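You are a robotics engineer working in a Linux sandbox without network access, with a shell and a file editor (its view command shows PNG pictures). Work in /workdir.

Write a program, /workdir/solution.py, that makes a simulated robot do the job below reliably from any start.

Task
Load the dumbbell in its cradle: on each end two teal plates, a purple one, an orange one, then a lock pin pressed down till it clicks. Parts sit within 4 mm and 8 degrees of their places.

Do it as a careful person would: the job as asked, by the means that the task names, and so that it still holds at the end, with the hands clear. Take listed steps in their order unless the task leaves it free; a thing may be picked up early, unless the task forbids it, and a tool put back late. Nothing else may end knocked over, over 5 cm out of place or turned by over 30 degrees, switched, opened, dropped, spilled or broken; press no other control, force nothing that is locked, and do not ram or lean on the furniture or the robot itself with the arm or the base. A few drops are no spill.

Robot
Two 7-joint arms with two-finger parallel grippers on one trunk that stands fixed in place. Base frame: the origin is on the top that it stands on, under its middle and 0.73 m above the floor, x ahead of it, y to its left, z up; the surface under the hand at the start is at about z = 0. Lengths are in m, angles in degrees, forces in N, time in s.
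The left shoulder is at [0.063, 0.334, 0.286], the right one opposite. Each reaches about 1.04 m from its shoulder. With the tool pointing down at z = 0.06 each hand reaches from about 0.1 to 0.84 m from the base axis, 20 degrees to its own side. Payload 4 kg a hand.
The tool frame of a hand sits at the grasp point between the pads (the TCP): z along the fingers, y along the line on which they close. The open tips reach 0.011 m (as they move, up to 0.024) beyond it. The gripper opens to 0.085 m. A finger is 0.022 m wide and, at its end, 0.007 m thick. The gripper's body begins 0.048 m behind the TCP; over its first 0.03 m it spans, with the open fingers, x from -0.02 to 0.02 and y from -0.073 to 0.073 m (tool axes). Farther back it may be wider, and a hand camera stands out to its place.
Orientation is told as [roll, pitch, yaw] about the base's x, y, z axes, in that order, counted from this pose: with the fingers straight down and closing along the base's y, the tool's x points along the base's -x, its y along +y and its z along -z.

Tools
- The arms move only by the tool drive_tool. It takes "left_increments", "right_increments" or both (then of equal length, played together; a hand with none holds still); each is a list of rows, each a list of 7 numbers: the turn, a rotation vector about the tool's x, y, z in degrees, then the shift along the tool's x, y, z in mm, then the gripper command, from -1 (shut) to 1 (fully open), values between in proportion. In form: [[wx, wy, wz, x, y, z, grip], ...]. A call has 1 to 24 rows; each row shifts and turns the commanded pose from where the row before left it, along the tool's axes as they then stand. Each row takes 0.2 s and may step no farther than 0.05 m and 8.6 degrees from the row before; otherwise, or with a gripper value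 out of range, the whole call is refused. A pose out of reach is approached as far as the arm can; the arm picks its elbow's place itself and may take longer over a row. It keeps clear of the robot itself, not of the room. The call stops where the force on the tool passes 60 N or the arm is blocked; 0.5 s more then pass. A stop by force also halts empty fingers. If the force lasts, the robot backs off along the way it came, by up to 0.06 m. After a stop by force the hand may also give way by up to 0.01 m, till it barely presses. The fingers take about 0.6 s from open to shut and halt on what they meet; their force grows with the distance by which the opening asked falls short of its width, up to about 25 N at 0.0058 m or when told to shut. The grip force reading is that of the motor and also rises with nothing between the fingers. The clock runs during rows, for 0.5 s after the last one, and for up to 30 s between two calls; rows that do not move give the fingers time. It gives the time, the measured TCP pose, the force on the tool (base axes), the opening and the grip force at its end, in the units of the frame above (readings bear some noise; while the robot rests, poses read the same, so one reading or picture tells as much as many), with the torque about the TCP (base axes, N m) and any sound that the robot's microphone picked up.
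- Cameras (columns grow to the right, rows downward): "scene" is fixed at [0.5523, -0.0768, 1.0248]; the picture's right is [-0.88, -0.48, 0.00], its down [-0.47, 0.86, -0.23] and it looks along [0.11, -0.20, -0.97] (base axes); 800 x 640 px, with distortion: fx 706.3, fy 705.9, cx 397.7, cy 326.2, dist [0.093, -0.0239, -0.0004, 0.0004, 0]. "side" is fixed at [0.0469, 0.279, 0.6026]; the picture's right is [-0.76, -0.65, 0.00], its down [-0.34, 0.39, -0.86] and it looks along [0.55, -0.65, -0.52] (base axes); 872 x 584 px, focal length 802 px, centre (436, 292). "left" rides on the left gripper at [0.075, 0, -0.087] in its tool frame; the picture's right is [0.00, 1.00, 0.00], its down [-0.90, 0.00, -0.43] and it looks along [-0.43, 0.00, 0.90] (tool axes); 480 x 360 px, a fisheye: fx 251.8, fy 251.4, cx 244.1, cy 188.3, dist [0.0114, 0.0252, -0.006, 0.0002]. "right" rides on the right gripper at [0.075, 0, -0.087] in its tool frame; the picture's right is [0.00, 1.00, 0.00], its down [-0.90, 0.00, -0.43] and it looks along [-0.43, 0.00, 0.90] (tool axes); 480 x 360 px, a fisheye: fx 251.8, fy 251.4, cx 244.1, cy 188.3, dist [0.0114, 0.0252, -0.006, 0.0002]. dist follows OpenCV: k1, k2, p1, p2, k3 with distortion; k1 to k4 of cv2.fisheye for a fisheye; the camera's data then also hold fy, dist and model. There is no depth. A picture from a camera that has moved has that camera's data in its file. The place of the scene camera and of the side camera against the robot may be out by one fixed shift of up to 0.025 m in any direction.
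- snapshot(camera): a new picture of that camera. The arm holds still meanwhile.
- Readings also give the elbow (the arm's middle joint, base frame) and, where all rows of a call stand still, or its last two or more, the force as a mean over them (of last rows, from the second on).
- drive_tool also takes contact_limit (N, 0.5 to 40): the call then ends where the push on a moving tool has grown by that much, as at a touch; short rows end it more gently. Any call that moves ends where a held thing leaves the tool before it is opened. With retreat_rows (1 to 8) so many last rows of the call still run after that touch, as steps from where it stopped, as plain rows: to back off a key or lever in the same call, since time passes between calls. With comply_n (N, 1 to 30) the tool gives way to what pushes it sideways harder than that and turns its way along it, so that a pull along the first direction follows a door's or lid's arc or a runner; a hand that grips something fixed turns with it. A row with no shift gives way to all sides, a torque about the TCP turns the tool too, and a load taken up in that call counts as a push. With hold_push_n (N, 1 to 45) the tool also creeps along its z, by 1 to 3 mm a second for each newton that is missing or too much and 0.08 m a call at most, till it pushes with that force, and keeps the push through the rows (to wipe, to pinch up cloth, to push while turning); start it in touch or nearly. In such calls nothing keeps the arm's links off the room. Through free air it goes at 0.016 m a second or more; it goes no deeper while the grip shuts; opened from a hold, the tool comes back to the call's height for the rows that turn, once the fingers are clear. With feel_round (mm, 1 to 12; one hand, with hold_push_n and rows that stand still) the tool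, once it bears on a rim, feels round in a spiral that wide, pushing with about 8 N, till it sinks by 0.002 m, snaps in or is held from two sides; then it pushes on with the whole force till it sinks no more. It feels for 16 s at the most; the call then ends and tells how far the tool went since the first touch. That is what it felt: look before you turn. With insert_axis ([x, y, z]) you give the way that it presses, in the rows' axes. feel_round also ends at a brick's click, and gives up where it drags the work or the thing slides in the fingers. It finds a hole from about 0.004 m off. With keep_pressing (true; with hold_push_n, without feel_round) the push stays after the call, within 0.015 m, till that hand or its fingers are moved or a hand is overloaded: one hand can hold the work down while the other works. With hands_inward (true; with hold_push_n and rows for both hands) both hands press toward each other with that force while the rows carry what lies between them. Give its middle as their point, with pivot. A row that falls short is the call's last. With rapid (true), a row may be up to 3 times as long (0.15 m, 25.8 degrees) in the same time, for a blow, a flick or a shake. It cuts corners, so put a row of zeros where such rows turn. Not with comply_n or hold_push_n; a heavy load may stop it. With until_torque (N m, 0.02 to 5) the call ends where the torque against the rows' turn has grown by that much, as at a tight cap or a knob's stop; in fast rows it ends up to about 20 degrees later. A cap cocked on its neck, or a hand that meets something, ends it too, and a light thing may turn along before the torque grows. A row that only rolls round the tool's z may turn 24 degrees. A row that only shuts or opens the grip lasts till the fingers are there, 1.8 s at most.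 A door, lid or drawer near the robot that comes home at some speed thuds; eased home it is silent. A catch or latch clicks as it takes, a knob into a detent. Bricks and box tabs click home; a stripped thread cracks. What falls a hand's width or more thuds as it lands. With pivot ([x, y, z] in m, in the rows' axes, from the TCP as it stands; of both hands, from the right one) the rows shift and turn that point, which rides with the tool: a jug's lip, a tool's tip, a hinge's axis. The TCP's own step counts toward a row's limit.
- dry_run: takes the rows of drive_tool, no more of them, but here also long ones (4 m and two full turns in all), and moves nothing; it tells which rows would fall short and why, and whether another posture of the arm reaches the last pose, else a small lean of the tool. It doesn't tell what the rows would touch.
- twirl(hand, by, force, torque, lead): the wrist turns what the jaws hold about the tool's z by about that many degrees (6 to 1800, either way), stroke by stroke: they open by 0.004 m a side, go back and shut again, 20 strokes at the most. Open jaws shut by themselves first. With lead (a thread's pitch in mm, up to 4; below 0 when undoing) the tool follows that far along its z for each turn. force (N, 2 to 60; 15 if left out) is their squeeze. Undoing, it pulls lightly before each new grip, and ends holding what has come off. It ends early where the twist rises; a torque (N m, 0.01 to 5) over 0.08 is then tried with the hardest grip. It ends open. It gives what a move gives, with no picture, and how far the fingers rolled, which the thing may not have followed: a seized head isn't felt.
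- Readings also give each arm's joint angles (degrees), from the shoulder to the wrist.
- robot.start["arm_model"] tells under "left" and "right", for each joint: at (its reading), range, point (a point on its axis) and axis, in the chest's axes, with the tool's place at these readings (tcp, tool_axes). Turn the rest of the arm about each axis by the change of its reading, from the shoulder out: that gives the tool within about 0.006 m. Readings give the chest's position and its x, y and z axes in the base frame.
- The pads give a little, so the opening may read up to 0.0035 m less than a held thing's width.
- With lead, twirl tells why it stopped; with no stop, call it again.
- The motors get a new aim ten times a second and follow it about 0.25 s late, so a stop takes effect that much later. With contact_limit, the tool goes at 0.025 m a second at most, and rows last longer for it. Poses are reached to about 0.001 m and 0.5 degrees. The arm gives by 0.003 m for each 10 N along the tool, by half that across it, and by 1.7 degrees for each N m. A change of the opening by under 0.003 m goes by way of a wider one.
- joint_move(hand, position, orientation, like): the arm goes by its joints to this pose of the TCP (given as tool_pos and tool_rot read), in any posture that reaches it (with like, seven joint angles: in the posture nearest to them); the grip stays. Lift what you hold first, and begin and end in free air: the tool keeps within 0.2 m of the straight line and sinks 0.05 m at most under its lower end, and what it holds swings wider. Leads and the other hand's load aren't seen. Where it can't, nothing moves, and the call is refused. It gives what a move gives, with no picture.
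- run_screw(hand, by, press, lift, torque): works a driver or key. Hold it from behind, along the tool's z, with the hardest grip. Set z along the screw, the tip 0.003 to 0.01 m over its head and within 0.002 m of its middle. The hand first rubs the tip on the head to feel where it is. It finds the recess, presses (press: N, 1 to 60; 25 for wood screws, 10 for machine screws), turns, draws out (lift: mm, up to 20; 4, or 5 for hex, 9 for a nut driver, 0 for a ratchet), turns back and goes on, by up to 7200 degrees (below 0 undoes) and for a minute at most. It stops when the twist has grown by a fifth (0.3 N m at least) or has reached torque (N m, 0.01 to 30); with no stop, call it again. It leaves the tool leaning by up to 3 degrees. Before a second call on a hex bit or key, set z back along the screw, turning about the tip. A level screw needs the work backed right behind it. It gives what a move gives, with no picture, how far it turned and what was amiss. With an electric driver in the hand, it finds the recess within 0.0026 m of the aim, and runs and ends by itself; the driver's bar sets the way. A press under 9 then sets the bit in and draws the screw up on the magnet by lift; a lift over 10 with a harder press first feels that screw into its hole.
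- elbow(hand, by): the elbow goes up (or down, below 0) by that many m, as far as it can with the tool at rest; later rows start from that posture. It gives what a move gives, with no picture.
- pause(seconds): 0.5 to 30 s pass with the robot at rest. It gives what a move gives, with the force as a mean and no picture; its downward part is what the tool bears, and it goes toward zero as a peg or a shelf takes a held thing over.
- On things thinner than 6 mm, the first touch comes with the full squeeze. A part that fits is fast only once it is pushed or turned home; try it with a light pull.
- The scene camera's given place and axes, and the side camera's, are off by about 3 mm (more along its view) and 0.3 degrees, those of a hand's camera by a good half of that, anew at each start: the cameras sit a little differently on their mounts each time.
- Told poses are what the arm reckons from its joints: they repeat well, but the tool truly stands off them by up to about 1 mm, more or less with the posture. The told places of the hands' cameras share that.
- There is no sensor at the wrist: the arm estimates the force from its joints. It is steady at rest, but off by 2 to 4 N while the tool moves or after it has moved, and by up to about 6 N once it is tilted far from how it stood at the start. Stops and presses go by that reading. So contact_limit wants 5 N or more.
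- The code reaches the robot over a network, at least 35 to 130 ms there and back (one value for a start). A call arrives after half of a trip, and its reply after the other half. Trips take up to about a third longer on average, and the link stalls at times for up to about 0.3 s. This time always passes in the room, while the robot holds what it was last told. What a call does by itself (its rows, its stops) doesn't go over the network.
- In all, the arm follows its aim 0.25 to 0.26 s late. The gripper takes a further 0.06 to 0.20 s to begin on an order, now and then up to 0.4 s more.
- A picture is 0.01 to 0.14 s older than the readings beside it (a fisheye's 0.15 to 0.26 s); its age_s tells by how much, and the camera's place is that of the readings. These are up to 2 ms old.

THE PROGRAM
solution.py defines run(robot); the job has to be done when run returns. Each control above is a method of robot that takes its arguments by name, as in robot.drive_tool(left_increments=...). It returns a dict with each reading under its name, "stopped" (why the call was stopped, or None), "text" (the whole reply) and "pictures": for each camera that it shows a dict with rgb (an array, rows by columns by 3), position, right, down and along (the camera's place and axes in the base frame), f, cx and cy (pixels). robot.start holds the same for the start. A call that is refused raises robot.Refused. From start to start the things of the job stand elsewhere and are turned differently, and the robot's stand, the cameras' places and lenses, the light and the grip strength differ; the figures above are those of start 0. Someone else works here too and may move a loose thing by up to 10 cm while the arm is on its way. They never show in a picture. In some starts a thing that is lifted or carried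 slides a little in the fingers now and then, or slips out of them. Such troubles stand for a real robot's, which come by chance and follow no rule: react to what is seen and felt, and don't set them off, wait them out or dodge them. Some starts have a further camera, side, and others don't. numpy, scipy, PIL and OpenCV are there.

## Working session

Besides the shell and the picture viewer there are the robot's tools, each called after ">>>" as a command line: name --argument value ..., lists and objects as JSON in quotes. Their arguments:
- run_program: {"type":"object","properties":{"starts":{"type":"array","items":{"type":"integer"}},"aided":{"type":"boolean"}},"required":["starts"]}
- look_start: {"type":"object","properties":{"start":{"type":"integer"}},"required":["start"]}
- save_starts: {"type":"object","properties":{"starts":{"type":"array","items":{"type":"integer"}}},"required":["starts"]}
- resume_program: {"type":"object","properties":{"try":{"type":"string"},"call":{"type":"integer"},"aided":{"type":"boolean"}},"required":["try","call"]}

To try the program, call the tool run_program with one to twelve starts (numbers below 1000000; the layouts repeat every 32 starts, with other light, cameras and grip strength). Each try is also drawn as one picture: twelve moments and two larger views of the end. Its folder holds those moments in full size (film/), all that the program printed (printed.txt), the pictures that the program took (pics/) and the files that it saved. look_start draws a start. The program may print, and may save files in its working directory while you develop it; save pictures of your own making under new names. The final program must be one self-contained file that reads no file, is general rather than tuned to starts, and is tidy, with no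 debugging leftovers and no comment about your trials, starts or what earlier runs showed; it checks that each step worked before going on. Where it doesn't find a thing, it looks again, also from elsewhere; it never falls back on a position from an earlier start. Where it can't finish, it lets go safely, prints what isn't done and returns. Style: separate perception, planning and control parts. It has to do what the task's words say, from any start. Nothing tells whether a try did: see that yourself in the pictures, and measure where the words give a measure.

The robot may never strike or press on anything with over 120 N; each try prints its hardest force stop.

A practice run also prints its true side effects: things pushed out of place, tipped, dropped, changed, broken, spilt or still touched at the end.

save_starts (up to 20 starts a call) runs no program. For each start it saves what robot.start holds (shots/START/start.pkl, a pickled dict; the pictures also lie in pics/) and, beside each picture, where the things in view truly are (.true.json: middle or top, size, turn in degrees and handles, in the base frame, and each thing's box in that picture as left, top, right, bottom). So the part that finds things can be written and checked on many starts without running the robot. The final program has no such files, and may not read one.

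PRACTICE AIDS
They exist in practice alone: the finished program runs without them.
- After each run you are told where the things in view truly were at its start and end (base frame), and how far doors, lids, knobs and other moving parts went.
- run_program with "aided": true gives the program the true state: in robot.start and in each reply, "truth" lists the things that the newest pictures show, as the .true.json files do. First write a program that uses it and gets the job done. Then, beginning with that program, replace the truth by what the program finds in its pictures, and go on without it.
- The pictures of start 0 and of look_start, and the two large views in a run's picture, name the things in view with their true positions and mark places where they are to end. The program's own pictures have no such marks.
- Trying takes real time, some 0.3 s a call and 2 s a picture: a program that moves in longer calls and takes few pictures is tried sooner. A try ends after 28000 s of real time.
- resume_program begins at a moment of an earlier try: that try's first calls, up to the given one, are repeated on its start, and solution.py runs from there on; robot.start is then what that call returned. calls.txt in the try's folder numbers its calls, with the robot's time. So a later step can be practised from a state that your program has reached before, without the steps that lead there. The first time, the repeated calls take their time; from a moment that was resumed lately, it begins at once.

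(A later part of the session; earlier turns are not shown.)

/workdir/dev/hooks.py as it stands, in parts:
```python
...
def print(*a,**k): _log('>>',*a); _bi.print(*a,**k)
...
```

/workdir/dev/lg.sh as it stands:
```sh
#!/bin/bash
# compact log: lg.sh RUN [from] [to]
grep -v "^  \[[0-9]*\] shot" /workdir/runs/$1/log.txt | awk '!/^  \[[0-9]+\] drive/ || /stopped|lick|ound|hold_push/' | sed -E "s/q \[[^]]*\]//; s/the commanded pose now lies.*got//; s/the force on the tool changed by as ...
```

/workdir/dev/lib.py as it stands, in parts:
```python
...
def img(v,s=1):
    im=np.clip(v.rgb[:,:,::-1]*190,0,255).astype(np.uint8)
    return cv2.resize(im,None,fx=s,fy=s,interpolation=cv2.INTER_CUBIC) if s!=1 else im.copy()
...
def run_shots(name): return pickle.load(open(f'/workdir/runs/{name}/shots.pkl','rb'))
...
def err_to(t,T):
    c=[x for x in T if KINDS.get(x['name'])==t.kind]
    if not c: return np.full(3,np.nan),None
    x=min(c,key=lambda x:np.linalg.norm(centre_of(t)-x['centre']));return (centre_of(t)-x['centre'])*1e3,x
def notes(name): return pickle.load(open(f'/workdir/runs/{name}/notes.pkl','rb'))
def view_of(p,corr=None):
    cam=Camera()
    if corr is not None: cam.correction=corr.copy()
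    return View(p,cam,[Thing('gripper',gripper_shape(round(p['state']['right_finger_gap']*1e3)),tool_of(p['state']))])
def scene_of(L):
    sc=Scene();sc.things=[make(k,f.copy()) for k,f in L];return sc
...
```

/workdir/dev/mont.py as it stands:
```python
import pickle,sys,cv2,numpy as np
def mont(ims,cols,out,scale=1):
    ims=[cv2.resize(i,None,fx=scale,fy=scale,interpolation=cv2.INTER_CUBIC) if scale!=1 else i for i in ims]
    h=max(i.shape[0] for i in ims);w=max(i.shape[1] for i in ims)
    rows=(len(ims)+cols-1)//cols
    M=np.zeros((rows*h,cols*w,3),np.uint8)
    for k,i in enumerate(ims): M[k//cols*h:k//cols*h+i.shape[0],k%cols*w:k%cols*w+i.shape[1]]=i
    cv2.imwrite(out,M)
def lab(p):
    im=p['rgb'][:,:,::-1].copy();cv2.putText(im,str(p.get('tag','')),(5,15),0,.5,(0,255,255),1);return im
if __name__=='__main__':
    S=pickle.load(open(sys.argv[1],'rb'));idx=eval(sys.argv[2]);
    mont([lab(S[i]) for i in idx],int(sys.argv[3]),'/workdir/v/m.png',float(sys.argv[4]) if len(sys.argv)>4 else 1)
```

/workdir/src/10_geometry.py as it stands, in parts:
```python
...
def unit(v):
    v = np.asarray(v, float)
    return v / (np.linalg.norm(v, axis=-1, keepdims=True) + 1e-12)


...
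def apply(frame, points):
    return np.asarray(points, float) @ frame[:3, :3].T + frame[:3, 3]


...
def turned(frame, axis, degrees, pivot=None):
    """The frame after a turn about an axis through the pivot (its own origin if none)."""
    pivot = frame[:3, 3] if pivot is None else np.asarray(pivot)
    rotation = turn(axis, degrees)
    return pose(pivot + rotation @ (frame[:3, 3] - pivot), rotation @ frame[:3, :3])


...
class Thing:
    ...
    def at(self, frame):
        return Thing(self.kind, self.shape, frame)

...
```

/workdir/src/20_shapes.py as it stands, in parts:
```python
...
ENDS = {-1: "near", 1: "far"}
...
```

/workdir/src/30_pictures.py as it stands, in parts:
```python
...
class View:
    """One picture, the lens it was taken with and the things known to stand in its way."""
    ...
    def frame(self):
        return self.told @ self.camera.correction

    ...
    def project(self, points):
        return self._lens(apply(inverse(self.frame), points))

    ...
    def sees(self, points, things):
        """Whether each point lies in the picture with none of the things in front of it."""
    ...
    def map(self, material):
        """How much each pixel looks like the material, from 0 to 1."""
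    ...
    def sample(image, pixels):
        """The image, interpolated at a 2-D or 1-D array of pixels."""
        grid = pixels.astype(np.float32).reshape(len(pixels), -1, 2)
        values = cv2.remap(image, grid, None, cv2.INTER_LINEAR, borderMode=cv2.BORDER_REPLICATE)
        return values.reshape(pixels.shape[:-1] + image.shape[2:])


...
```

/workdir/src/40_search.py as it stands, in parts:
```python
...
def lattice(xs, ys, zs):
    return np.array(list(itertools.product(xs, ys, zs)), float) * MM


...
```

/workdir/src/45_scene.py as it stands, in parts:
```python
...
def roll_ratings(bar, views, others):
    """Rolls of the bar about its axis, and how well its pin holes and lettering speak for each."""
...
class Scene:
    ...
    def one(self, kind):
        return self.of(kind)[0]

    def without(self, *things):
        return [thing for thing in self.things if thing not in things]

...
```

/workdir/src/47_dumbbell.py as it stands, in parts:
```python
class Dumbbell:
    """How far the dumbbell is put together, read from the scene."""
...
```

>>> run_program --starts '[1,2,3,4,5,6,7,9,12]' --aided true

```text
start 1: the program ran to its end; ended at 546 s after 306 calls; force stops 0; side effects: none; picture: runs/013_start1/film.png
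truly, at the start (base frame, m): dumbbell bar middle [0.482, -0.365, 0.032], turned 177.0 degrees; large weight plate middle [0.261, -0.264, 0.054], turned -89.0 degrees; large weight plate middle [0.351, -0.262, 0.054], turned -89.0 degrees; medium weight plate middle [0.306, -0.263, 0.044], turned -89.0 degrees; small weight plate middle [0.216, -0.265, 0.037], turned -89.0 degrees; large weight plate middle [0.667, -0.267, 0.054], turned -87.0 degrees; large weight plate middle [0.801, -0.26, 0.054], turned -87.0 degrees; medium weight plate middle [0.712, -0.265, 0.044], turned -87.0 degrees; small weight plate middle [0.756, -0.262, 0.037], turned -87.0 degrees; lock pin middle [0.476, -0.209, 0.021], turned -13.0 degrees; lock pin middle [0.596, -0.237, 0.021], turned 38.0 degrees; bar rest middle [0.482, -0.365, 0.019], turned 177.0 degrees; dumbbell leaflet middle [0.419, -0.76, 0.133], turned 180.0 degrees; plate rack middle [0.306, -0.263, 0.019], turned -179.0 degrees; plate rack middle [0.712, -0.265, 0.019], turned -177.0 degrees
truly, at the end (base frame, m): dumbbell bar middle [0.541, -0.465, 0.059], turned 180.0 degrees; large weight plate middle [0.612, -0.465, 0.058], turned -90.0 degrees; large weight plate middle [0.601, -0.465, 0.058], turned -90.0 degrees; medium weight plate middle [0.623, -0.465, 0.058], turned -90.0 degrees; small weight plate middle [0.632, -0.465, 0.058], turned -90.0 degrees; large weight plate middle [0.481, -0.465, 0.058], turned -90.0 degrees; large weight plate middle [0.47, -0.465, 0.058], turned -90.0 degrees; medium weight plate middle [0.459, -0.465, 0.058], turned -90.0 degrees; small weight plate middle [0.45, -0.465, 0.058], turned -90.0 degrees; lock pin middle [0.436, -0.465, 0.064], turned -87.0 degrees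; lock pin middle [0.647, -0.465, 0.064], turned -36.0 degrees; plate rack middle [0.306, -0.263, 0.019], turned -179.0 degrees; bar rest middle [0.482, -0.365, 0.019], turned 177.0 degrees
The dumbbell is loaded and locked.
real 768 s, cpu 29 s

start 2: the program ran to its end; ended at 550 s after 300 calls; force stops 0; side effects: none; picture: runs/013_start2/film.png
truly, at the start (base frame, m): dumbbell bar middle [0.548, -0.402, 0.031], turned 80.0 degrees; large weight plate middle [0.322, -0.262, 0.054], turned -95.0 degrees; large weight plate middle [0.411, -0.269, 0.054], turned -95.0 degrees; medium weight plate middle [0.366, -0.266, 0.044], turned -95.0 degrees; small weight plate middle [0.277, -0.258, 0.037], turned -95.0 degrees; large weight plate middle [0.672, -0.254, 0.054], turned -94.0 degrees; large weight plate middle [0.807, -0.263, 0.054], turned -94.0 degrees; medium weight plate middle [0.717, -0.257, 0.044], turned -94.0 degrees; small weight plate middle [0.762, -0.26, 0.037], turned -94.0 degrees; lock pin middle [0.439, -0.366, 0.021], turned -5.0 degrees; lock pin middle [0.742, -0.334, 0.021], turned 12.0 degrees; dumbbell leaflet middle [0.455, -0.708, 0.133], turned -177.0 degrees; plate rack middle [0.366, -0.266, 0.019], turned 175.0 degrees; bar rest middle [0.54, -0.355, 0.019], turned 180.0 degrees
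truly, at the end (base frame, m): dumbbell bar middle [0.54, -0.465, 0.059], turned 0.0 degrees; large weight plate middle [0.469, -0.465, 0.058], turned -90.0 degrees; large weight plate middle [0.48, -0.465, 0.058], turned -90.0 degrees; medium weight plate middle [0.458, -0.465, 0.058], turned -90.0 degrees; small weight plate middle [0.632, -0.465, 0.058], turned -90.0 degrees; large weight plate middle [0.6, -0.465, 0.058], turned -90.0 degrees; large weight plate middle [0.612, -0.465, 0.058], turned -90.0 degrees; medium weight plate middle [0.622, -0.465, 0.058], turned -90.0 degrees; small weight plate middle [0.449, -0.465, 0.058], turned -90.0 degrees; lock pin middle [0.646, -0.465, 0.064], turned -80.0 degrees; lock pin middle [0.435, -0.465, 0.064], turned -63.0 degrees; plate rack middle [0.366, -0.266, 0.019], turned 175.0 degrees; bar rest middle [0.54, -0.355, 0.019], turned 180.0 degrees
The dumbbell is loaded and locked.
real 756 s, cpu 30 s

start 3: the program ran to its end; ended at 454 s after 289 calls; force stops 0; side effects: db bar on the floor; dumbbell leaflet on the floor; picture: runs/013_start3/film.png
truly, at the start (base frame, m): dumbbell bar middle [0.547, -0.33, 0.02], turned -176.0 degrees; large weight plate middle [0.275, -0.265, 0.054], turned -94.0 degrees; large weight plate middle [0.365, -0.271, 0.054], turned -94.0 degrees; medium weight plate middle [0.32, -0.268, 0.044], turned -94.0 degrees; small weight plate middle [0.23, -0.262, 0.037], turned -94.0 degrees; large weight plate middle [0.695, -0.253, 0.054], turned -82.0 degrees; large weight plate middle [0.829, -0.234, 0.054], turned -82.0 degrees; medium weight plate middle [0.739, -0.246, 0.044], turned -82.0 degrees; small weight plate middle [0.784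, -0.24, 0.037], turned -82.0 degrees; lock pin middle [0.476, -0.214, 0.021], turned -107.0 degrees; lock pin middle [0.705, -0.334, 0.021], turned 54.0 degrees; dumbbell leaflet middle [0.419, -0.63, 0.133], turned -175.0 degrees
truly, at the end (base frame, m): dumbbell bar middle [0.263, -1.081, -0.71], turned -45.0 degrees; large weight plate middle [0.275, -0.265, 0.054], turned -94.0 degrees; large weight plate middle [0.365, -0.271, 0.054], turned -94.0 degrees; medium weight plate middle [0.32, -0.268, 0.044], turned -94.0 degrees; small weight plate middle [0.23, -0.262, 0.037], turned -94.0 degrees; large weight plate middle [0.695, -0.253, 0.054], turned -82.0 degrees; large weight plate middle [0.829, -0.234, 0.054], turned -82.0 degrees; medium weight plate middle [0.739, -0.246, 0.044], turned -82.0 degrees; small weight plate middle [0.784, -0.24, 0.037], turned -82.0 degrees; lock pin middle [0.476, -0.214, 0.021], turned -107.0 degrees; lock pin middle [0.705, -0.334, 0.021], turned 54.0 degrees; plate rack middle [0.32, -0.268, 0.019], turned 176.0 degrees; bar rest middle [0.537, -0.282, 0.019], turned -178.0 degrees
Setback: the bar would not go into its place.
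Setback: the bar would not go into its place.
Setback: the bar would not go into its place.
Setback: the bar would not go into its place.
Not done: the bar is not seated in the cradle; the near end lacks its teal plate; the near end lacks its teal plate; the near end lacks its purple plate; the near end lacks its orange plate; the near end is not locked; the far end lacks its teal plate; the far end lacks its teal plate; the far end lacks its purple plate; the far end lacks its orange plate; the far end is not locked.
real 593 s, cpu 40 s

start 4: the program ran to its end; ended at 560 s after 320 calls; force stops 0; side effects: none; picture: runs/013_start4/film.png
truly, at the start (base frame, m): dumbbell bar middle [0.531, -0.326, 0.031], turned 85.0 degrees; large weight plate middle [0.297, -0.251, 0.054], turned -94.0 degrees; large weight plate middle [0.387, -0.257, 0.054], turned -94.0 degrees; medium weight plate middle [0.342, -0.254, 0.044], turned -94.0 degrees; small weight plate middle [0.252, -0.247, 0.037], turned -94.0 degrees; large weight plate middle [0.693, -0.281, 0.054], turned -101.0 degrees; large weight plate middle [0.825, -0.308, 0.054], turned -101.0 degrees; medium weight plate middle [0.737, -0.29, 0.044], turned -101.0 degrees; small weight plate middle [0.781, -0.299, 0.037], turned -101.0 degrees; lock pin middle [0.45, -0.157, 0.021], turned -130.0 degrees; lock pin middle [0.623, -0.18, 0.021], turned 176.0 degrees; dumbbell leaflet middle [0.436, -0.676, 0.133], turned -171.0 degrees; bar rest middle [0.54, -0.305, 0.019], turned 180.0 degrees; plate rack middle [0.737, -0.29, 0.019], turned 169.0 degrees; plate rack middle [0.342, -0.254, 0.019], turned 176.0 degrees
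truly, at the end (base frame, m): dumbbell bar middle [0.539, -0.415, 0.059], turned 0.0 degrees; large weight plate middle [0.468, -0.415, 0.058], turned -90.0 degrees; large weight plate middle [0.599, -0.415, 0.058], turned -90.0 degrees; medium weight plate middle [0.621, -0.415, 0.058], turned -90.0 degrees; small weight plate middle [0.63, -0.415, 0.058], turned -90.0 degrees; large weight plate middle [0.479, -0.415, 0.058], turned -90.0 degrees; large weight plate middle [0.611, -0.415, 0.058], turned -90.0 degrees; medium weight plate middle [0.457, -0.415, 0.058], turned -90.0 degrees; small weight plate middle [0.448, -0.415, 0.058], turned -90.0 degrees; lock pin middle [0.434, -0.415, 0.064], turned 140.0 degrees; lock pin middle [0.645, -0.415, 0.064], turned 101.0 degrees; plate rack middle [0.342, -0.254, 0.019], turned 176.0 degrees; bar rest middle [0.54, -0.305, 0.019], turned -180.0 degrees; dumbbell leaflet middle [0.436, -0.676, 0.133], turned -171.0 degrees
The dumbbell is loaded and locked.
real 837 s, cpu 31 s

start 5: the program ran to its end; ended at 467 s after 272 calls; force stops 0; side effects: none; picture: runs/013_start5/film.png
truly, at the start (base frame, m): dumbbell bar middle [0.715, -0.368, 0.021], turned -166.0 degrees; large weight plate middle [0.283, -0.267, 0.054], turned -84.0 degrees; large weight plate middle [0.373, -0.258, 0.054], turned -84.0 degrees; medium weight plate middle [0.328, -0.263, 0.044], turned -84.0 degrees; small weight plate middle [0.238, -0.272, 0.037], turned -84.0 degrees; large weight plate middle [0.658, -0.211, 0.054], turned -93.0 degrees; large weight plate middle [0.792, -0.218, 0.054], turned -93.0 degrees; medium weight plate middle [0.702, -0.213, 0.044], turned -93.0 degrees;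 small weight plate middle [0.747, -0.216, 0.037], turned -93.0 degrees; lock pin middle [0.427, -0.37, 0.021], turned 171.0 degrees; lock pin middle [0.619, -0.289, 0.021], turned -103.0 degrees; dumbbell leaflet middle [0.431, -0.653, 0.133], turned 179.0 degrees; plate rack middle [0.328, -0.263, 0.019], turned -174.0 degrees; bar rest middle [0.54, -0.305, 0.019], turned 180.0 degrees
truly, at the end (base frame, m): dumbbell bar middle [0.538, -0.415, 0.059], turned 180.0 degrees; large weight plate middle [0.467, -0.415, 0.058], turned -90.0 degrees; large weight plate middle [0.479, -0.415, 0.058], turned -90.0 degrees; medium weight plate middle [0.457, -0.415, 0.058], turned -90.0 degrees; small weight plate middle [0.238, -0.272, 0.038], turned -84.0 degrees; large weight plate middle [0.599, -0.415, 0.058], turned -90.0 degrees; large weight plate middle [0.61, -0.415, 0.058], turned -90.0 degrees; medium weight plate middle [0.675, -0.415, 0.035], turned -90.0 degrees; small weight plate middle [0.748, -0.216, 0.038], turned -93.0 degrees; lock pin middle [0.417, -0.254, 0.033], turned 145.0 degrees; lock pin middle [0.619, -0.289, 0.021], turned -103.0 degrees; plate rack middle [0.328, -0.263, 0.019], turned -174.0 degrees; dumbbell leaflet middle [0.431, -0.653, 0.133], turned 179.0 degrees; bar rest middle [0.54, -0.305, 0.019], turned 180.0 degrees
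Setback: the right arm was stopped: stopped in row 1 (right hand): the held thing left the tool; the commanded pose is now the measured one.
Setback: the purple plate slipped out of the fingers.
Setback: no way was found to go on.
Setback: no way was found to go on.
Not done: the near end lacks its orange plate; the near end is not locked; the far end lacks its purple plate; the far end lacks its orange plate; the far end is not locked.
real 639 s, cpu 42 s

start 6: the program ran to its end; ended at 578 s after 328 calls; force stops 0; side effects: none; picture: runs/013_start6/film.png
truly, at the start (base frame, m): dumbbell bar middle [0.533, -0.398, 0.032], turned 179.0 degrees; large weight plate middle [0.295, -0.325, 0.054], turned -90.0 degrees; large weight plate middle [0.385, -0.325, 0.054], turned -90.0 degrees; medium weight plate middle [0.34, -0.325, 0.044], turned -90.0 degrees; small weight plate middle [0.25, -0.325, 0.037], turned -90.0 degrees; large weight plate middle [0.659, -0.314, 0.054], turned -87.0 degrees; large weight plate middle [0.794, -0.308, 0.054], turned -87.0 degrees; medium weight plate middle [0.704, -0.312, 0.044], turned -87.0 degrees; small weight plate middle [0.749, -0.31, 0.037], turned -87.0 degrees; lock pin middle [0.434, -0.268, 0.021], turned 7.0 degrees; lock pin middle [0.718, -0.487, 0.009], turned 177.0 degrees; dumbbell leaflet middle [0.515, -0.795, 0.133], turned -179.0 degrees; bar rest middle [0.533, -0.398, 0.019], turned 179.0 degrees; plate rack middle [0.704, -0.312, 0.019], turned -177.0 degrees; plate rack middle [0.34, -0.325, 0.019], turned 180.0 degrees
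truly, at the end (base frame, m): dumbbell bar middle [0.539, -0.515, 0.059], turned -180.0 degrees; large weight plate middle [0.468, -0.515, 0.058], turned 90.0 degrees; large weight plate middle [0.599, -0.515, 0.058], turned -90.0 degrees; medium weight plate middle [0.621, -0.515, 0.058], turned -90.0 degrees; small weight plate middle [0.63, -0.515, 0.058], turned -90.0 degrees; large weight plate middle [0.48, -0.515, 0.058], turned 90.0 degrees; large weight plate middle [0.611, -0.515, 0.058], turned -90.0 degrees; medium weight plate middle [0.457, -0.515, 0.058], turned 90.0 degrees; small weight plate middle [0.448, -0.515, 0.058], turned 90.0 degrees; lock pin middle [0.434, -0.515, 0.064], turned -69.0 degrees; lock pin middle [0.645, -0.515, 0.064], turned -13.0 degrees; plate rack middle [0.34, -0.325, 0.019], turned -180.0 degrees; bar rest middle [0.533, -0.398, 0.019], turned 179.0 degrees
The dumbbell is loaded and locked.
real 800 s, cpu 32 s

start 7: the program ran to its end; ended at 562 s after 324 calls; force stops 0; side effects: none; picture: runs/013_start7/film.png
truly, at the start (base frame, m): dumbbell bar middle [0.721, -0.365, 0.02], turned -32.0 degrees; large weight plate middle [0.271, -0.3, 0.054], turned -81.0 degrees; large weight plate middle [0.36, -0.285, 0.054], turned -81.0 degrees; medium weight plate middle [0.316, -0.293, 0.044], turned -81.0 degrees; small weight plate middle [0.227, -0.307, 0.037], turned -81.0 degrees; large weight plate middle [0.695, -0.225, 0.054], turned -90.0 degrees; large weight plate middle [0.83, -0.225, 0.054], turned -90.0 degrees; medium weight plate middle [0.74, -0.225, 0.044], turned -90.0 degrees; small weight plate middle [0.785, -0.225, 0.037], turned -90.0 degrees; lock pin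 middle [0.437, -0.279, 0.021], turned 178.0 degrees; lock pin middle [0.623, -0.155, 0.021], turned -150.0 degrees; dumbbell leaflet middle [0.486, -0.642, 0.133], turned -170.0 degrees; bar rest middle [0.54, -0.305, 0.019], turned 180.0 degrees; plate rack middle [0.74, -0.225, 0.019], turned 180.0 degrees; plate rack middle [0.316, -0.293, 0.019], turned -171.0 degrees
truly, at the end (base frame, m): dumbbell bar middle [0.542, -0.415, 0.059], turned 0.0 degrees; large weight plate middle [0.47, -0.415, 0.058], turned 90.0 degrees; large weight plate middle [0.482, -0.415, 0.058], turned -90.0 degrees; medium weight plate middle [0.624, -0.415, 0.058], turned -90.0 degrees; small weight plate middle [0.633, -0.415, 0.058], turned -90.0 degrees; large weight plate middle [0.601, -0.415, 0.058], turned -90.0 degrees; large weight plate middle [0.613, -0.415, 0.058], turned -90.0 degrees; medium weight plate middle [0.46, -0.415, 0.058], turned -90.0 degrees; small weight plate middle [0.451, -0.415, 0.058], turned -90.0 degrees; lock pin middle [0.436, -0.415, 0.064], turned 163.0 degrees; lock pin middle [0.647, -0.415, 0.064], turned 136.0 degrees; plate rack middle [0.316, -0.293, 0.019], turned -171.0 degrees; bar rest middle [0.54, -0.305, 0.019], turned 180.0 degrees; dumbbell leaflet middle [0.486, -0.642, 0.133], turned -170.0 degrees
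The dumbbell is loaded and locked.
real 808 s, cpu 32 s

start 9: the program ran to its end; ended at 606 s after 335 calls; force stops 0; side effects: none; picture: runs/013_start9/film.png
truly, at the start (base frame, m): dumbbell bar middle [0.504, -0.373, 0.032], turned -173.0 degrees; large weight plate middle [0.288, -0.249, 0.054], turned -91.0 degrees; large weight plate middle [0.378, -0.25, 0.054], turned -91.0 degrees; medium weight plate middle [0.333, -0.249, 0.044], turned -91.0 degrees; small weight plate middle [0.243, -0.248, 0.037], turned -91.0 degrees; large weight plate middle [0.65, -0.275, 0.054], turned -91.0 degrees; large weight plate middle [0.785, -0.276, 0.054], turned -91.0 degrees; medium weight plate middle [0.695, -0.275, 0.044], turned -91.0 degrees; small weight plate middle [0.74, -0.276, 0.037], turned -91.0 degrees; lock pin middle [0.416, -0.276, 0.019], turned -110.0 degrees; lock pin middle [0.744, -0.203, 0.021], turned 143.0 degrees; dumbbell leaflet middle [0.517, -0.736, 0.133], turned 172.0 degrees; bar rest middle [0.504, -0.373, 0.019], turned -173.0 degrees; plate rack middle [0.333, -0.249, 0.019], turned 179.0 degrees
truly, at the end (base frame, m): dumbbell bar middle [0.539, -0.465, 0.059], turned -180.0 degrees; large weight plate middle [0.611, -0.465, 0.058], turned -90.0 degrees; large weight plate middle [0.599, -0.465, 0.058], turned -90.0 degrees; medium weight plate middle [0.621, -0.465, 0.058], turned -90.0 degrees; small weight plate middle [0.63, -0.465, 0.058], turned -90.0 degrees; large weight plate middle [0.48, -0.465, 0.058], turned -90.0 degrees; large weight plate middle [0.468, -0.465, 0.058], turned -90.0 degrees; medium weight plate middle [0.457, -0.465, 0.058], turned -90.0 degrees;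 small weight plate middle [0.448, -0.465, 0.058], turned -90.0 degrees; lock pin middle [0.645, -0.465, 0.064], turned -66.0 degrees; lock pin middle [0.434, -0.465, 0.064], turned 83.0 degrees; plate rack middle [0.333, -0.249, 0.019], turned 179.0 degrees; bar rest middle [0.503, -0.372, 0.019], turned -173.0 degrees
The dumbbell is loaded and locked.
real 802 s, cpu 32 s

start 12: the program ran to its end; ended at 585 s after 339 calls; force stops 0; side effects: none; picture: runs/013_start12/film.png
truly, at the start (base frame, m): dumbbell bar middle [0.578, -0.33, 0.032], turned 180.0 degrees; large weight plate middle [0.272, -0.222, 0.054], turned -94.0 degrees; large weight plate middle [0.362, -0.227, 0.054], turned -94.0 degrees; medium weight plate middle [0.317, -0.225, 0.044], turned -94.0 degrees; small weight plate middle [0.227, -0.219, 0.037], turned -94.0 degrees; large weight plate middle [0.71, -0.211, 0.054], turned -91.0 degrees; large weight plate middle [0.845, -0.214, 0.054], turned -91.0 degrees; medium weight plate middle [0.755, -0.212, 0.044], turned -91.0 degrees; small weight plate middle [0.8, -0.213, 0.037], turned -91.0 degrees; lock pin middle [0.509, -0.235, 0.009], turned 174.0 degrees; lock pin middle [0.657, -0.153, 0.021], turned -112.0 degrees; dumbbell leaflet middle [0.476, -0.615, 0.133], turned -175.0 degrees; bar rest middle [0.578, -0.33, 0.019], turned 180.0 degrees; plate rack middle [0.317, -0.225, 0.019], turned 176.0 degrees; plate rack middle [0.755, -0.212, 0.019], turned 179.0 degrees
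truly, at the end (base frame, m): dumbbell bar middle [0.54, -0.415, 0.059], turned 180.0 degrees; large weight plate middle [0.469, -0.415, 0.058], turned -90.0 degrees; large weight plate middle [0.48, -0.415, 0.058], turned -90.0 degrees; medium weight plate middle [0.622, -0.415, 0.058], turned -90.0 degrees; small weight plate middle [0.631, -0.415, 0.058], turned -90.0 degrees; large weight plate middle [0.6, -0.415, 0.058], turned -90.0 degrees; large weight plate middle [0.611, -0.415, 0.058], turned -90.0 degrees; medium weight plate middle [0.458, -0.415, 0.058], turned -90.0 degrees; small weight plate middle [0.449, -0.415, 0.058], turned -90.0 degrees; lock pin middle [0.646, -0.415, 0.064], turned 108.0 degrees; lock pin middle [0.435, -0.415, 0.064], turned 173.0 degrees; plate rack middle [0.317, -0.225, 0.019], turned 176.0 degrees; dumbbell leaflet middle [0.476, -0.615, 0.133], turned -175.0 degrees; bar rest middle [0.578, -0.33, 0.019], turned 180.0 degrees
The dumbbell is loaded and locked.
real 805 s, cpu 33 s
```

```bash
cd /workdir
W=210 dev/lg.sh 013_start3 1 48
```

```text
  [3] elbow 0 {'hand': 'right','by': 0.2} t 6.9 [430.4,-645.7,330.2] [0.1,0.1,0.0] F [-2.0,1.1,-1.5] gap 85.2 0.2  
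SURVEY missing [] cradle [539,-415,0]  | rack [319,-268,0]  | rack [739,-246,0]  | teal [274,-265,55]  | teal [694,-252,54]  | teal [364,-271,55]  | teal [828,-234,54]  | purple [319,-268,45]  | purple [739,-24
 c bar True a0.40/736 moved [-0.0,0.0,-0.0] 0.0deg err [-0.3,0.7,0.3] tilt 79
    examine_bar False roll 102 offset [7.7,85.7,-38.7] err [-0.3,0.7,0.3] tilt 79
 c bar True a0.64/332 moved [0.0,0.2,0.0] 0.4deg err [-0.3,0.8,0.3] tilt 79
    examine_bar False roll 99 offset [7.7,85.8,-38.7] err [-0.3,0.8,0.3] tilt 79
STEP Transfer bar [546.7,-329.2,20.3] -> cradle y184 l0|y180 l9 short 0 cost 1.5 cpu 20
 c bar True a0.55/164 moved [0.1,-0.5,-0.0] 0.1deg err [-0.2,0.3,0.3] tilt 79
    feel short -1.0
 c bar True a0.78/128 moved [-0.7,-0.2,0.2] 0.1deg err [-0.8,0.6,0.3] tilt 88
  [44] drive 11 {'contact_limit': 8} t 89.0 [539.2,-412.5,82.2] [9.2,0.0,-179.9] F [-1.4,1.7,-2.2] gap 26.8 43.7  stopped in row 11 : CONTACT;  
    feel short 4.1
 c bar True a0.74/316 moved [-0.1,-0.5,1.1] 0.2deg err [-0.1,0.5,0.1] tilt 88
    examine_bar False roll 87 offset [-0.1,-0.5,7.1] err [-0.1,0.5,0.1] tilt 88
STEP Transfer bar [538.9,-415.5,66.1] -> cradle y180 l30|y180 l57 short 0 cost 0.0 cpu 21
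 c bar True a0.75/160 moved [0.0,0.3,0.1] 0.1deg err [-0.1,0.8,0.2] tilt 88
    feel short -0.8
 c bar True a0.75/135 moved [0.3,1.0,1.0] 0.6deg err [-0.9,1.2,0.7] tilt 175
  [67] drive 11 {'contact_limit': 8} t 126.9 [538.7,-409.2,70.9] [57.4,0.1,-179.8] F [-0.2,0.8,-1.7] gap 26.4 44.0  stopped in row 9 : CONTACT;  
    feel short 11.5
 c bar True a0.72/136 moved [0.3,0.9,1.2] 1.1deg err [-0.7,0.8,0.8] tilt 175
  [71] drive 11 {'contact_limit': 8} t 132.2 [540.2,-409.4,71.2] [57.1,0.5,-179.5] F [-2.6,4.2,-1.2] gap 26.4 43.3  stopped in row 9 : CONTACT;  
    feel short 12.0
 c bar True a0.68/134 moved [0.2,1.2,1.6] 1.3deg err [-0.5,1.2,0.8] tilt 175
  [75] drive 11 {'contact_limit': 8} t 137.7 [537.0,-409.3,71.1] [57.1,0.4,-179.1] F [-1.7,2.0,-3.5] gap 26.4 44.1  stopped in row 10 : CONTACT;  
    feel short 12.4
 c bar True a0.73/136 moved [0.1,1.0,1.3] 1.8deg err [-1.0,1.2,1.0] tilt 175
  [79] drive 11 {'contact_limit': 8} t 143.1 [538.6,-409.2,70.8] [57.1,0.7,-178.7] F [-2.1,0.1,-1.7] gap 26.4 43.4  stopped in row 9 : CONTACT;  
    feel short 11.7
 c bar True a0.69/136 moved [0.1,0.9,1.2] 2.2deg err [0.0,0.9,0.9] tilt 175
  [83] drive 11 {'contact_limit': 8} t 148.5 [538.8,-409.2,71.0] [57.2,1.1,-178.4] F [-2.3,4.5,-1.4] gap 26.4 43.6  stopped in row 9 : CONTACT;  
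    feel short 11.9
 c bar True a0.69/134 moved [0.4,1.4,1.2] 2.5deg err [-0.1,0.9,0.4] tilt 175
  [87] drive 11 {'contact_limit': 8} t 153.4 [541.7,-408.6,78.3] [57.1,1.1,-178.0] F [-1.4,1.1,-1.9] gap 26.4 44.2  stopped in row 7 : CONTACT;  
    feel short 19.2
 c bar True a0.65/134 moved [0.1,0.9,0.9] 2.9deg err [-0.7,0.1,0.6] tilt 175
  [91] drive 11 {'contact_limit': 8} t 158.4 [534.8,-409.2,77.2] [57.2,1.8,-177.9] F [-2.5,0.9,-0.8] gap 26.4 43.7  stopped in row 7 : CONTACT;  
    feel short 17.8
>> Setback: the bar would not go into its place.
    feel short 0.4
 c rack True a0.76/334 moved [0.2,0.1,0.0] 0.1deg err [-1.1,0.3,0.0] tilt 0
 c rack True a0.80/615 moved [0.3,-0.1,-0.0] 0.1deg err [-0.2,-0.0,-0.0] tilt 0
 c teal True a1.00/128 moved [0.4,0.2,0.1] 0.0deg err [-0.8,0.2,0.9] tilt 90
 c teal True a0.85/355 moved [0.2,0.3,0.1] 0.2deg err [-0.8,0.9,0.2] tilt 90
 c teal True a0.97/221 moved [0.5,0.1,0.1] 0.5deg err [-0.6,-0.1,1.0] tilt 90
 c teal True a0.87/151 moved [-0.1,0.1,0.0] 0.4deg err [-1.2,0.3,0.3] tilt 90
 c purple True a0.92/132 moved [0.2,0.1,0.1] 0.2deg err [-1.2,0.4,0.8] tilt 90
 c purple True a0.73/195 moved [0.1,0.0,0.0] 0.8deg err [-0.2,0.1,0.4] tilt 90
```

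View /workdir/runs/013_start3/film.png

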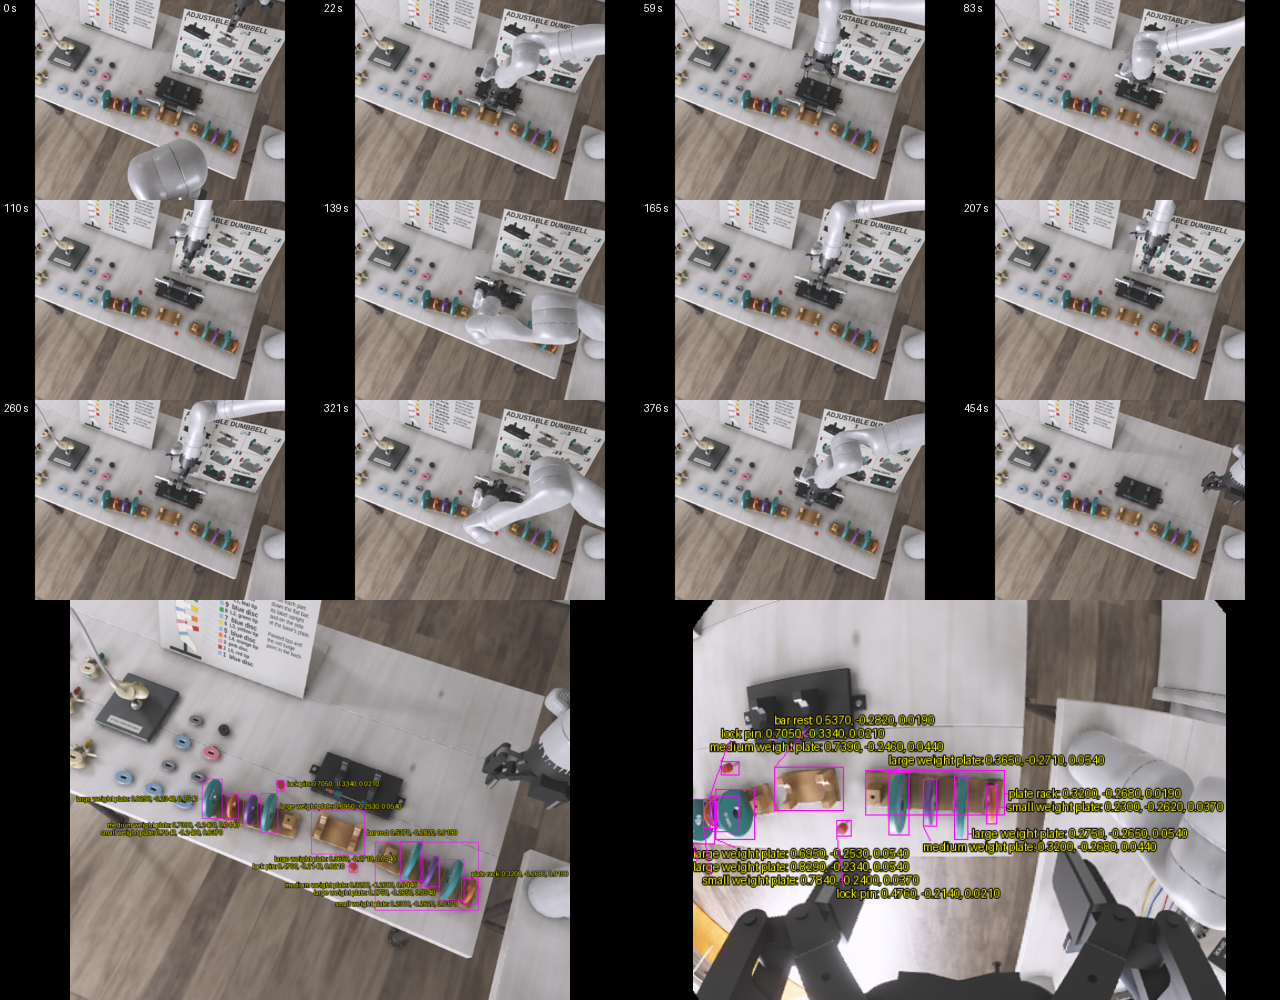

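```bash
cd /workdir && export OMP_NUM_THREADS=1 OPENBLAS_NUM_THREADS=1; tail -12 runs/013_start3/log.txt | sed -E "s/, /,/g" | cut -c1-220; grep -E "examine|STEP|Setback" runs/013_start3/log.txt | cut -c1-150; cat > dev/t_roll.py <<'E'
exec(open('/workdir/dev/lib.py').read())
run=sys.argv[1];S=run_shots(run);N=notes(run);ims=[]
for a in sys.argv[2:]:
    idx=[int(x) for x in a.split(',')]
    n=[n for n in N if n[1]>=idx[-1]+1 and n[0]=='step'][0]
    sc=scene_of(n[2]);V=[view_of(S[i],n[3]) for i in idx];b=sc.one('bar')
    r,h,l=roll_ratings(b,V,sc.without(b));k=h.argmax();o=(k+60)%120
    print(idx,'best',r[k],'holes %.2f'%h[k],'letters %.2f / %.2f'%(l[k],l[o]),'up',b.frame[:3,2].round(2),err_to(b,S[idx[0]]['truth'])[1]['tilt'])
    for v in V:
        im=img(v,3);c=v.project(b.position)*3;x0,y0=int(max(c[0]-470,0)),int(max(c[1]-100,0));ims.append(cv2.copyMakeBorder(im[y0:y0+200,x0:x0+940],0,200,0,940,0)[:200,:940])
cv2.imwrite('/workdir/v/a.png',np.vstack(ims))
E
grep -n -E "shot|examine" runs/013_start3/log.txt | sed -n 7,24p | cut -c1-60
```

```text
  [283] shot 62 right
    confirm bar True a0.66/132 moved [-0.7,0.1,0.7] 2.0deg err [-0.2,1.2,0.4] tilt 170
  [284] drive 3  t 442.6 [536.7,-408.4,91.0] [56.9,0.8,-178.4] F [-1.6,3.5,-4.9] gap 26.4 44.3 q [15,55,-10,95,63,76,-64] 
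  [285] drive 11 {'contact_limit': 8} t 444.6 [536.4,-408.1,78.1] [57.0,1.3,-178.3] F [-3.7,3.5,-3.1] gap 26.4 44.0 q [15,56,-10,95,64,75,-66] stopped in row 7 (right hand): the force on the tool changed by as much as wa
    feel short 18.5
  [286] drive 5  t 446.2 [536.2,-408.6,90.2] [57.0,1.3,-178.3] F [-2.8,1.6,-5.4] gap 26.4 43.7 q [15,55,-10,95,63,76,-65] 
>> Setback: the bar would not go into its place.
  [287] drive 8  t 448.4 [534.4,-407.8,330.0] [56.9,1.3,-178.3] F [-1.7,2.2,-6.1] gap 26.4 43.8 q [14,32,-12,86,57,93,-38] 
  [288] drive 19  t 452.8 [268.9,-360.2,329.4] [-0.3,0.0,89.9] F [1.0,1.0,-1.4] gap 85.2 0.0 q [-6,-14,2,114,0,80,-82] heard: thud,thud,thud,thud {'heard': 'thud,thud,thud,thud'}
  [289] drive 4  t 454.1 [269.3,-359.9,329.4] [-0.2,0.1,90.1] F [0.2,0.7,-1.1] gap 85.2 0.2 q [-6,-14,2,114,1,80,-82] 
>> Not done: the bar is not seated in the cradle; the near end lacks its teal plate; the near end lacks its teal plate; the near end lacks its purple plate; the near end lacks its orange plate; the near end is not locked
>> real 593 s,cpu 40 s
    examine_bar False roll 102 offset [7.7, 85.7, -38.7] err [-0.3, 0.7, 0.3] tilt 79
    examine_bar False roll 99 offset [7.7, 85.8, -38.7] err [-0.3, 0.8, 0.3] tilt 79
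STEP Transfer bar [546.7, -329.2, 20.3] -> cradle y184 l0|y180 l9 short 0 cost 1.5 cpu 20
    examine_bar False roll 87 offset [-0.1, -0.5, 7.1] err [-0.1, 0.5, 0.1] tilt 88
STEP Transfer bar [538.9, -415.5, 66.1] -> cradle y180 l30|y180 l57 short 0 cost 0.0 cpu 21
>> Setback: the bar would not go into its place.
STEP Transfer bar [538.7, -415.8, 66.2] -> cradle y180 l30|y180 l57 short 0 cost 0.0 cpu 27
>> Setback: the bar would not go into its place.
STEP Transfer bar [538.2, -415.5, 66.3] -> cradle y180 l30|y180 l57 short 0 cost 0.0 cpu 33
>> Setback: the bar would not go into its place.
STEP Transfer bar [537.9, -415.7, 66.4] -> cradle y180 l30|y180 l57 short 0 cost 0.0 cpu 38
>> Setback: the bar would not go into its place.
25:  [25] shot 6 right
28:    examine_bar False roll 102 offset [7.7, 85.7, -38.7] 
31:  [28] shot 7 right
35:  [32] shot 8 right
37:    examine_bar False roll 99 offset [7.7, 85.8, -38.7] e
41:  [35] shot 9 right
50:  [42] shot 10 right
60:  [50] shot 11 right
65:  [55] shot 12 right
67:    examine_bar False roll 87 offset [-0.1, -0.5, 7.1] er
71:  [58] shot 13 right
80:  [65] shot 14 right
86:  [69] shot 15 right
92:  [73] shot 16 right
98:  [77] shot 17 right
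104:  [81] shot 18 right
110:  [85] shot 19 right
116:  [89] shot 20 right
```

```bash
cd /workdir && export OMP_NUM_THREADS=1 OPENBLAS_NUM_THREADS=1; python3 dev/t_roll.py 013_start3 7,8 11,12
```

```text
[7, 8] best -180.0 holes 1.55 letters -0.03 / -0.02 up [ 0.06 -0.99 -0.16] 79
[11, 12] best -180.0 holes 0.85 letters -0.08 / -0.01 up [ 0.   -1.    0.05] 88
```

View /workdir/v/a.png

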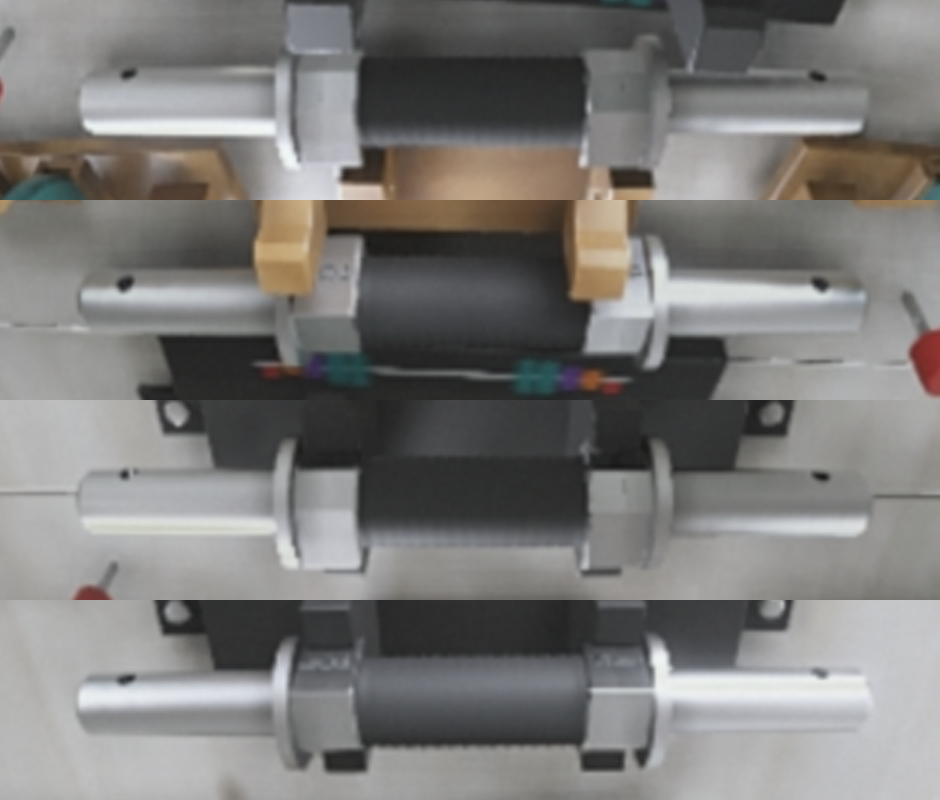

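```bash
cd /workdir && export OMP_NUM_THREADS=1 OPENBLAS_NUM_THREADS=1; cat > dev/t_roll2.py <<'E'
exec(open('/workdir/dev/lib.py').read())
def lettering(bar, views, others):
    total=0;out=[]
    for view, end in itertools.product(views, ENDS):
        points = apply(bar.frame, lattice(end * np.linspace(37, 45, 9), np.linspace(-4, 4, 7), [14]))
        facing = unit(view.eye - points.mean(0)) @ bar.frame[:3, 2]
        seen = view.sees(points, [*others, *view.blockers])
        if facing > 0.3 and seen.mean() > 0.5:
            light = View.sample(view.map("light"), view.project(points[seen]))
            out.append('%.2f@%.1f/%.0f'%(np.abs(light - np.median(light)).mean(),facing,np.linalg.norm(view.eye-bar.position)*100))
    return ' '.join(out)
for run in sys.argv[1:]:
    S=run_shots(run);N=notes(run)
    sets=[[1,2,3,4,5,6]]
    L=open(f'/workdir/runs/{run}/log.txt').read().split('\n');last=None;k=0
    for l in L:
        if ' shot ' in l: last=int(l.split()[2])
        if 'examine_bar' in l and last>7 and k<2: sets.append([last-1,last]);k+=1
    for idx in sets:
        n=[n for n in N if n[1]>=idx[-1]+1 and n[0]=='step'][0]
        sc=scene_of(n[2]);V=[view_of(S[i],n[3]) for i in idx];b=sc.one('bar')
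        print(run[4:],idx[0],'roll %.0f'%Dumbbell(sc).roll,'true',err_to(b,S[idx[0]]['truth'])[1]['tilt'],'A:',lettering(b,V,sc.without(b)),' B:',lettering(b.at(turned(b.frame,b.axis,180)),V,sc.without(b)))
E
python3 dev/t_roll2.py 013_start{1,2,3,4,5,7,9}
```

```text
start1 1 roll 0 true 0 A: 0.06@0.8/31 0.06@0.9/31 0.07@0.8/37 0.07@0.7/37 0.06@0.9/30 0.05@0.8/30 0.03@0.7/41 0.05@0.6/41 0.04@0.9/33 0.06@0.8/33 0.07@0.8/33  B: 
start1 9 roll 0 true 0 A: 0.06@0.8/22 0.06@0.8/22 0.07@0.8/22 0.08@0.8/22  B: 
start2 1 roll 1 true 1 A: 0.05@0.8/33 0.06@0.8/33 0.05@0.9/31 0.09@0.8/31 0.05@0.9/27 0.07@1.0/27 0.07@0.7/35 0.06@0.9/35 0.05@0.7/39  B: 
start2 9 roll 0 true 0 A: 0.05@0.8/22 0.08@0.8/22 0.08@0.8/22 0.05@0.8/22  B: 
start3 1 roll 99 true 79 A:   B: 0.04@0.5/37 0.05@0.6/34
start3 7 roll 99 true 79 A: 0.02@0.5/22 0.04@0.5/22  B: 0.05@0.8/22
start3 11 roll 87 true 88 A: 0.23@0.6/22 0.27@0.6/22  B: 0.08@0.5/22 0.08@0.5/22
start4 1 roll 6 true 11 A: 0.08@0.8/33 0.06@0.7/33 0.09@0.9/34 0.07@0.8/34 0.03@1.0/27 0.11@1.0/27 0.06@0.8/37 0.08@0.8/33 0.08@0.9/33 0.08@0.7/36  B: 
start4 9 roll 0 true 0 A: 0.10@0.8/22 0.08@0.8/22 0.07@0.8/22 0.09@0.8/22  B: 
start5 1 roll 1 true 1 A: 0.06@0.7/43 0.08@0.6/43 0.06@1.0/29 0.09@1.0/29 0.08@0.9/30 0.10@0.9/30 0.03@0.7/36 0.06@0.8/36 0.05@0.7/41 0.04@0.5/51  B: 
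start5 12 roll 0 true 0 A: 0.06@0.8/22 0.09@0.8/22 0.07@0.8/22 0.06@0.8/22  B: 
start7 1 roll 3 true 0 A: 0.05@0.7/46 0.08@1.0/29 0.08@1.0/29 0.09@0.9/31 0.05@0.7/35 0.06@0.8/35 0.05@0.6/52  B: 
start7 9 roll 0 true 0 A: 0.07@0.8/22 0.06@0.8/22 0.05@0.8/22 0.10@0.8/22  B: 
start9 1 roll 0 true 0 A: 0.14@0.9/32 0.08@0.8/32 0.07@0.7/34 0.09@0.8/34 0.07@0.9/28 0.08@1.0/28 0.07@0.6/38 0.03@0.7/38 0.04@0.8/33 0.07@0.8/33 0.05@0.7/35  B: 
start9 9 roll 0 true 0 A: 0.06@0.8/22 0.09@0.8/22 0.06@0.8/22 0.07@0.8/22  B: 
```

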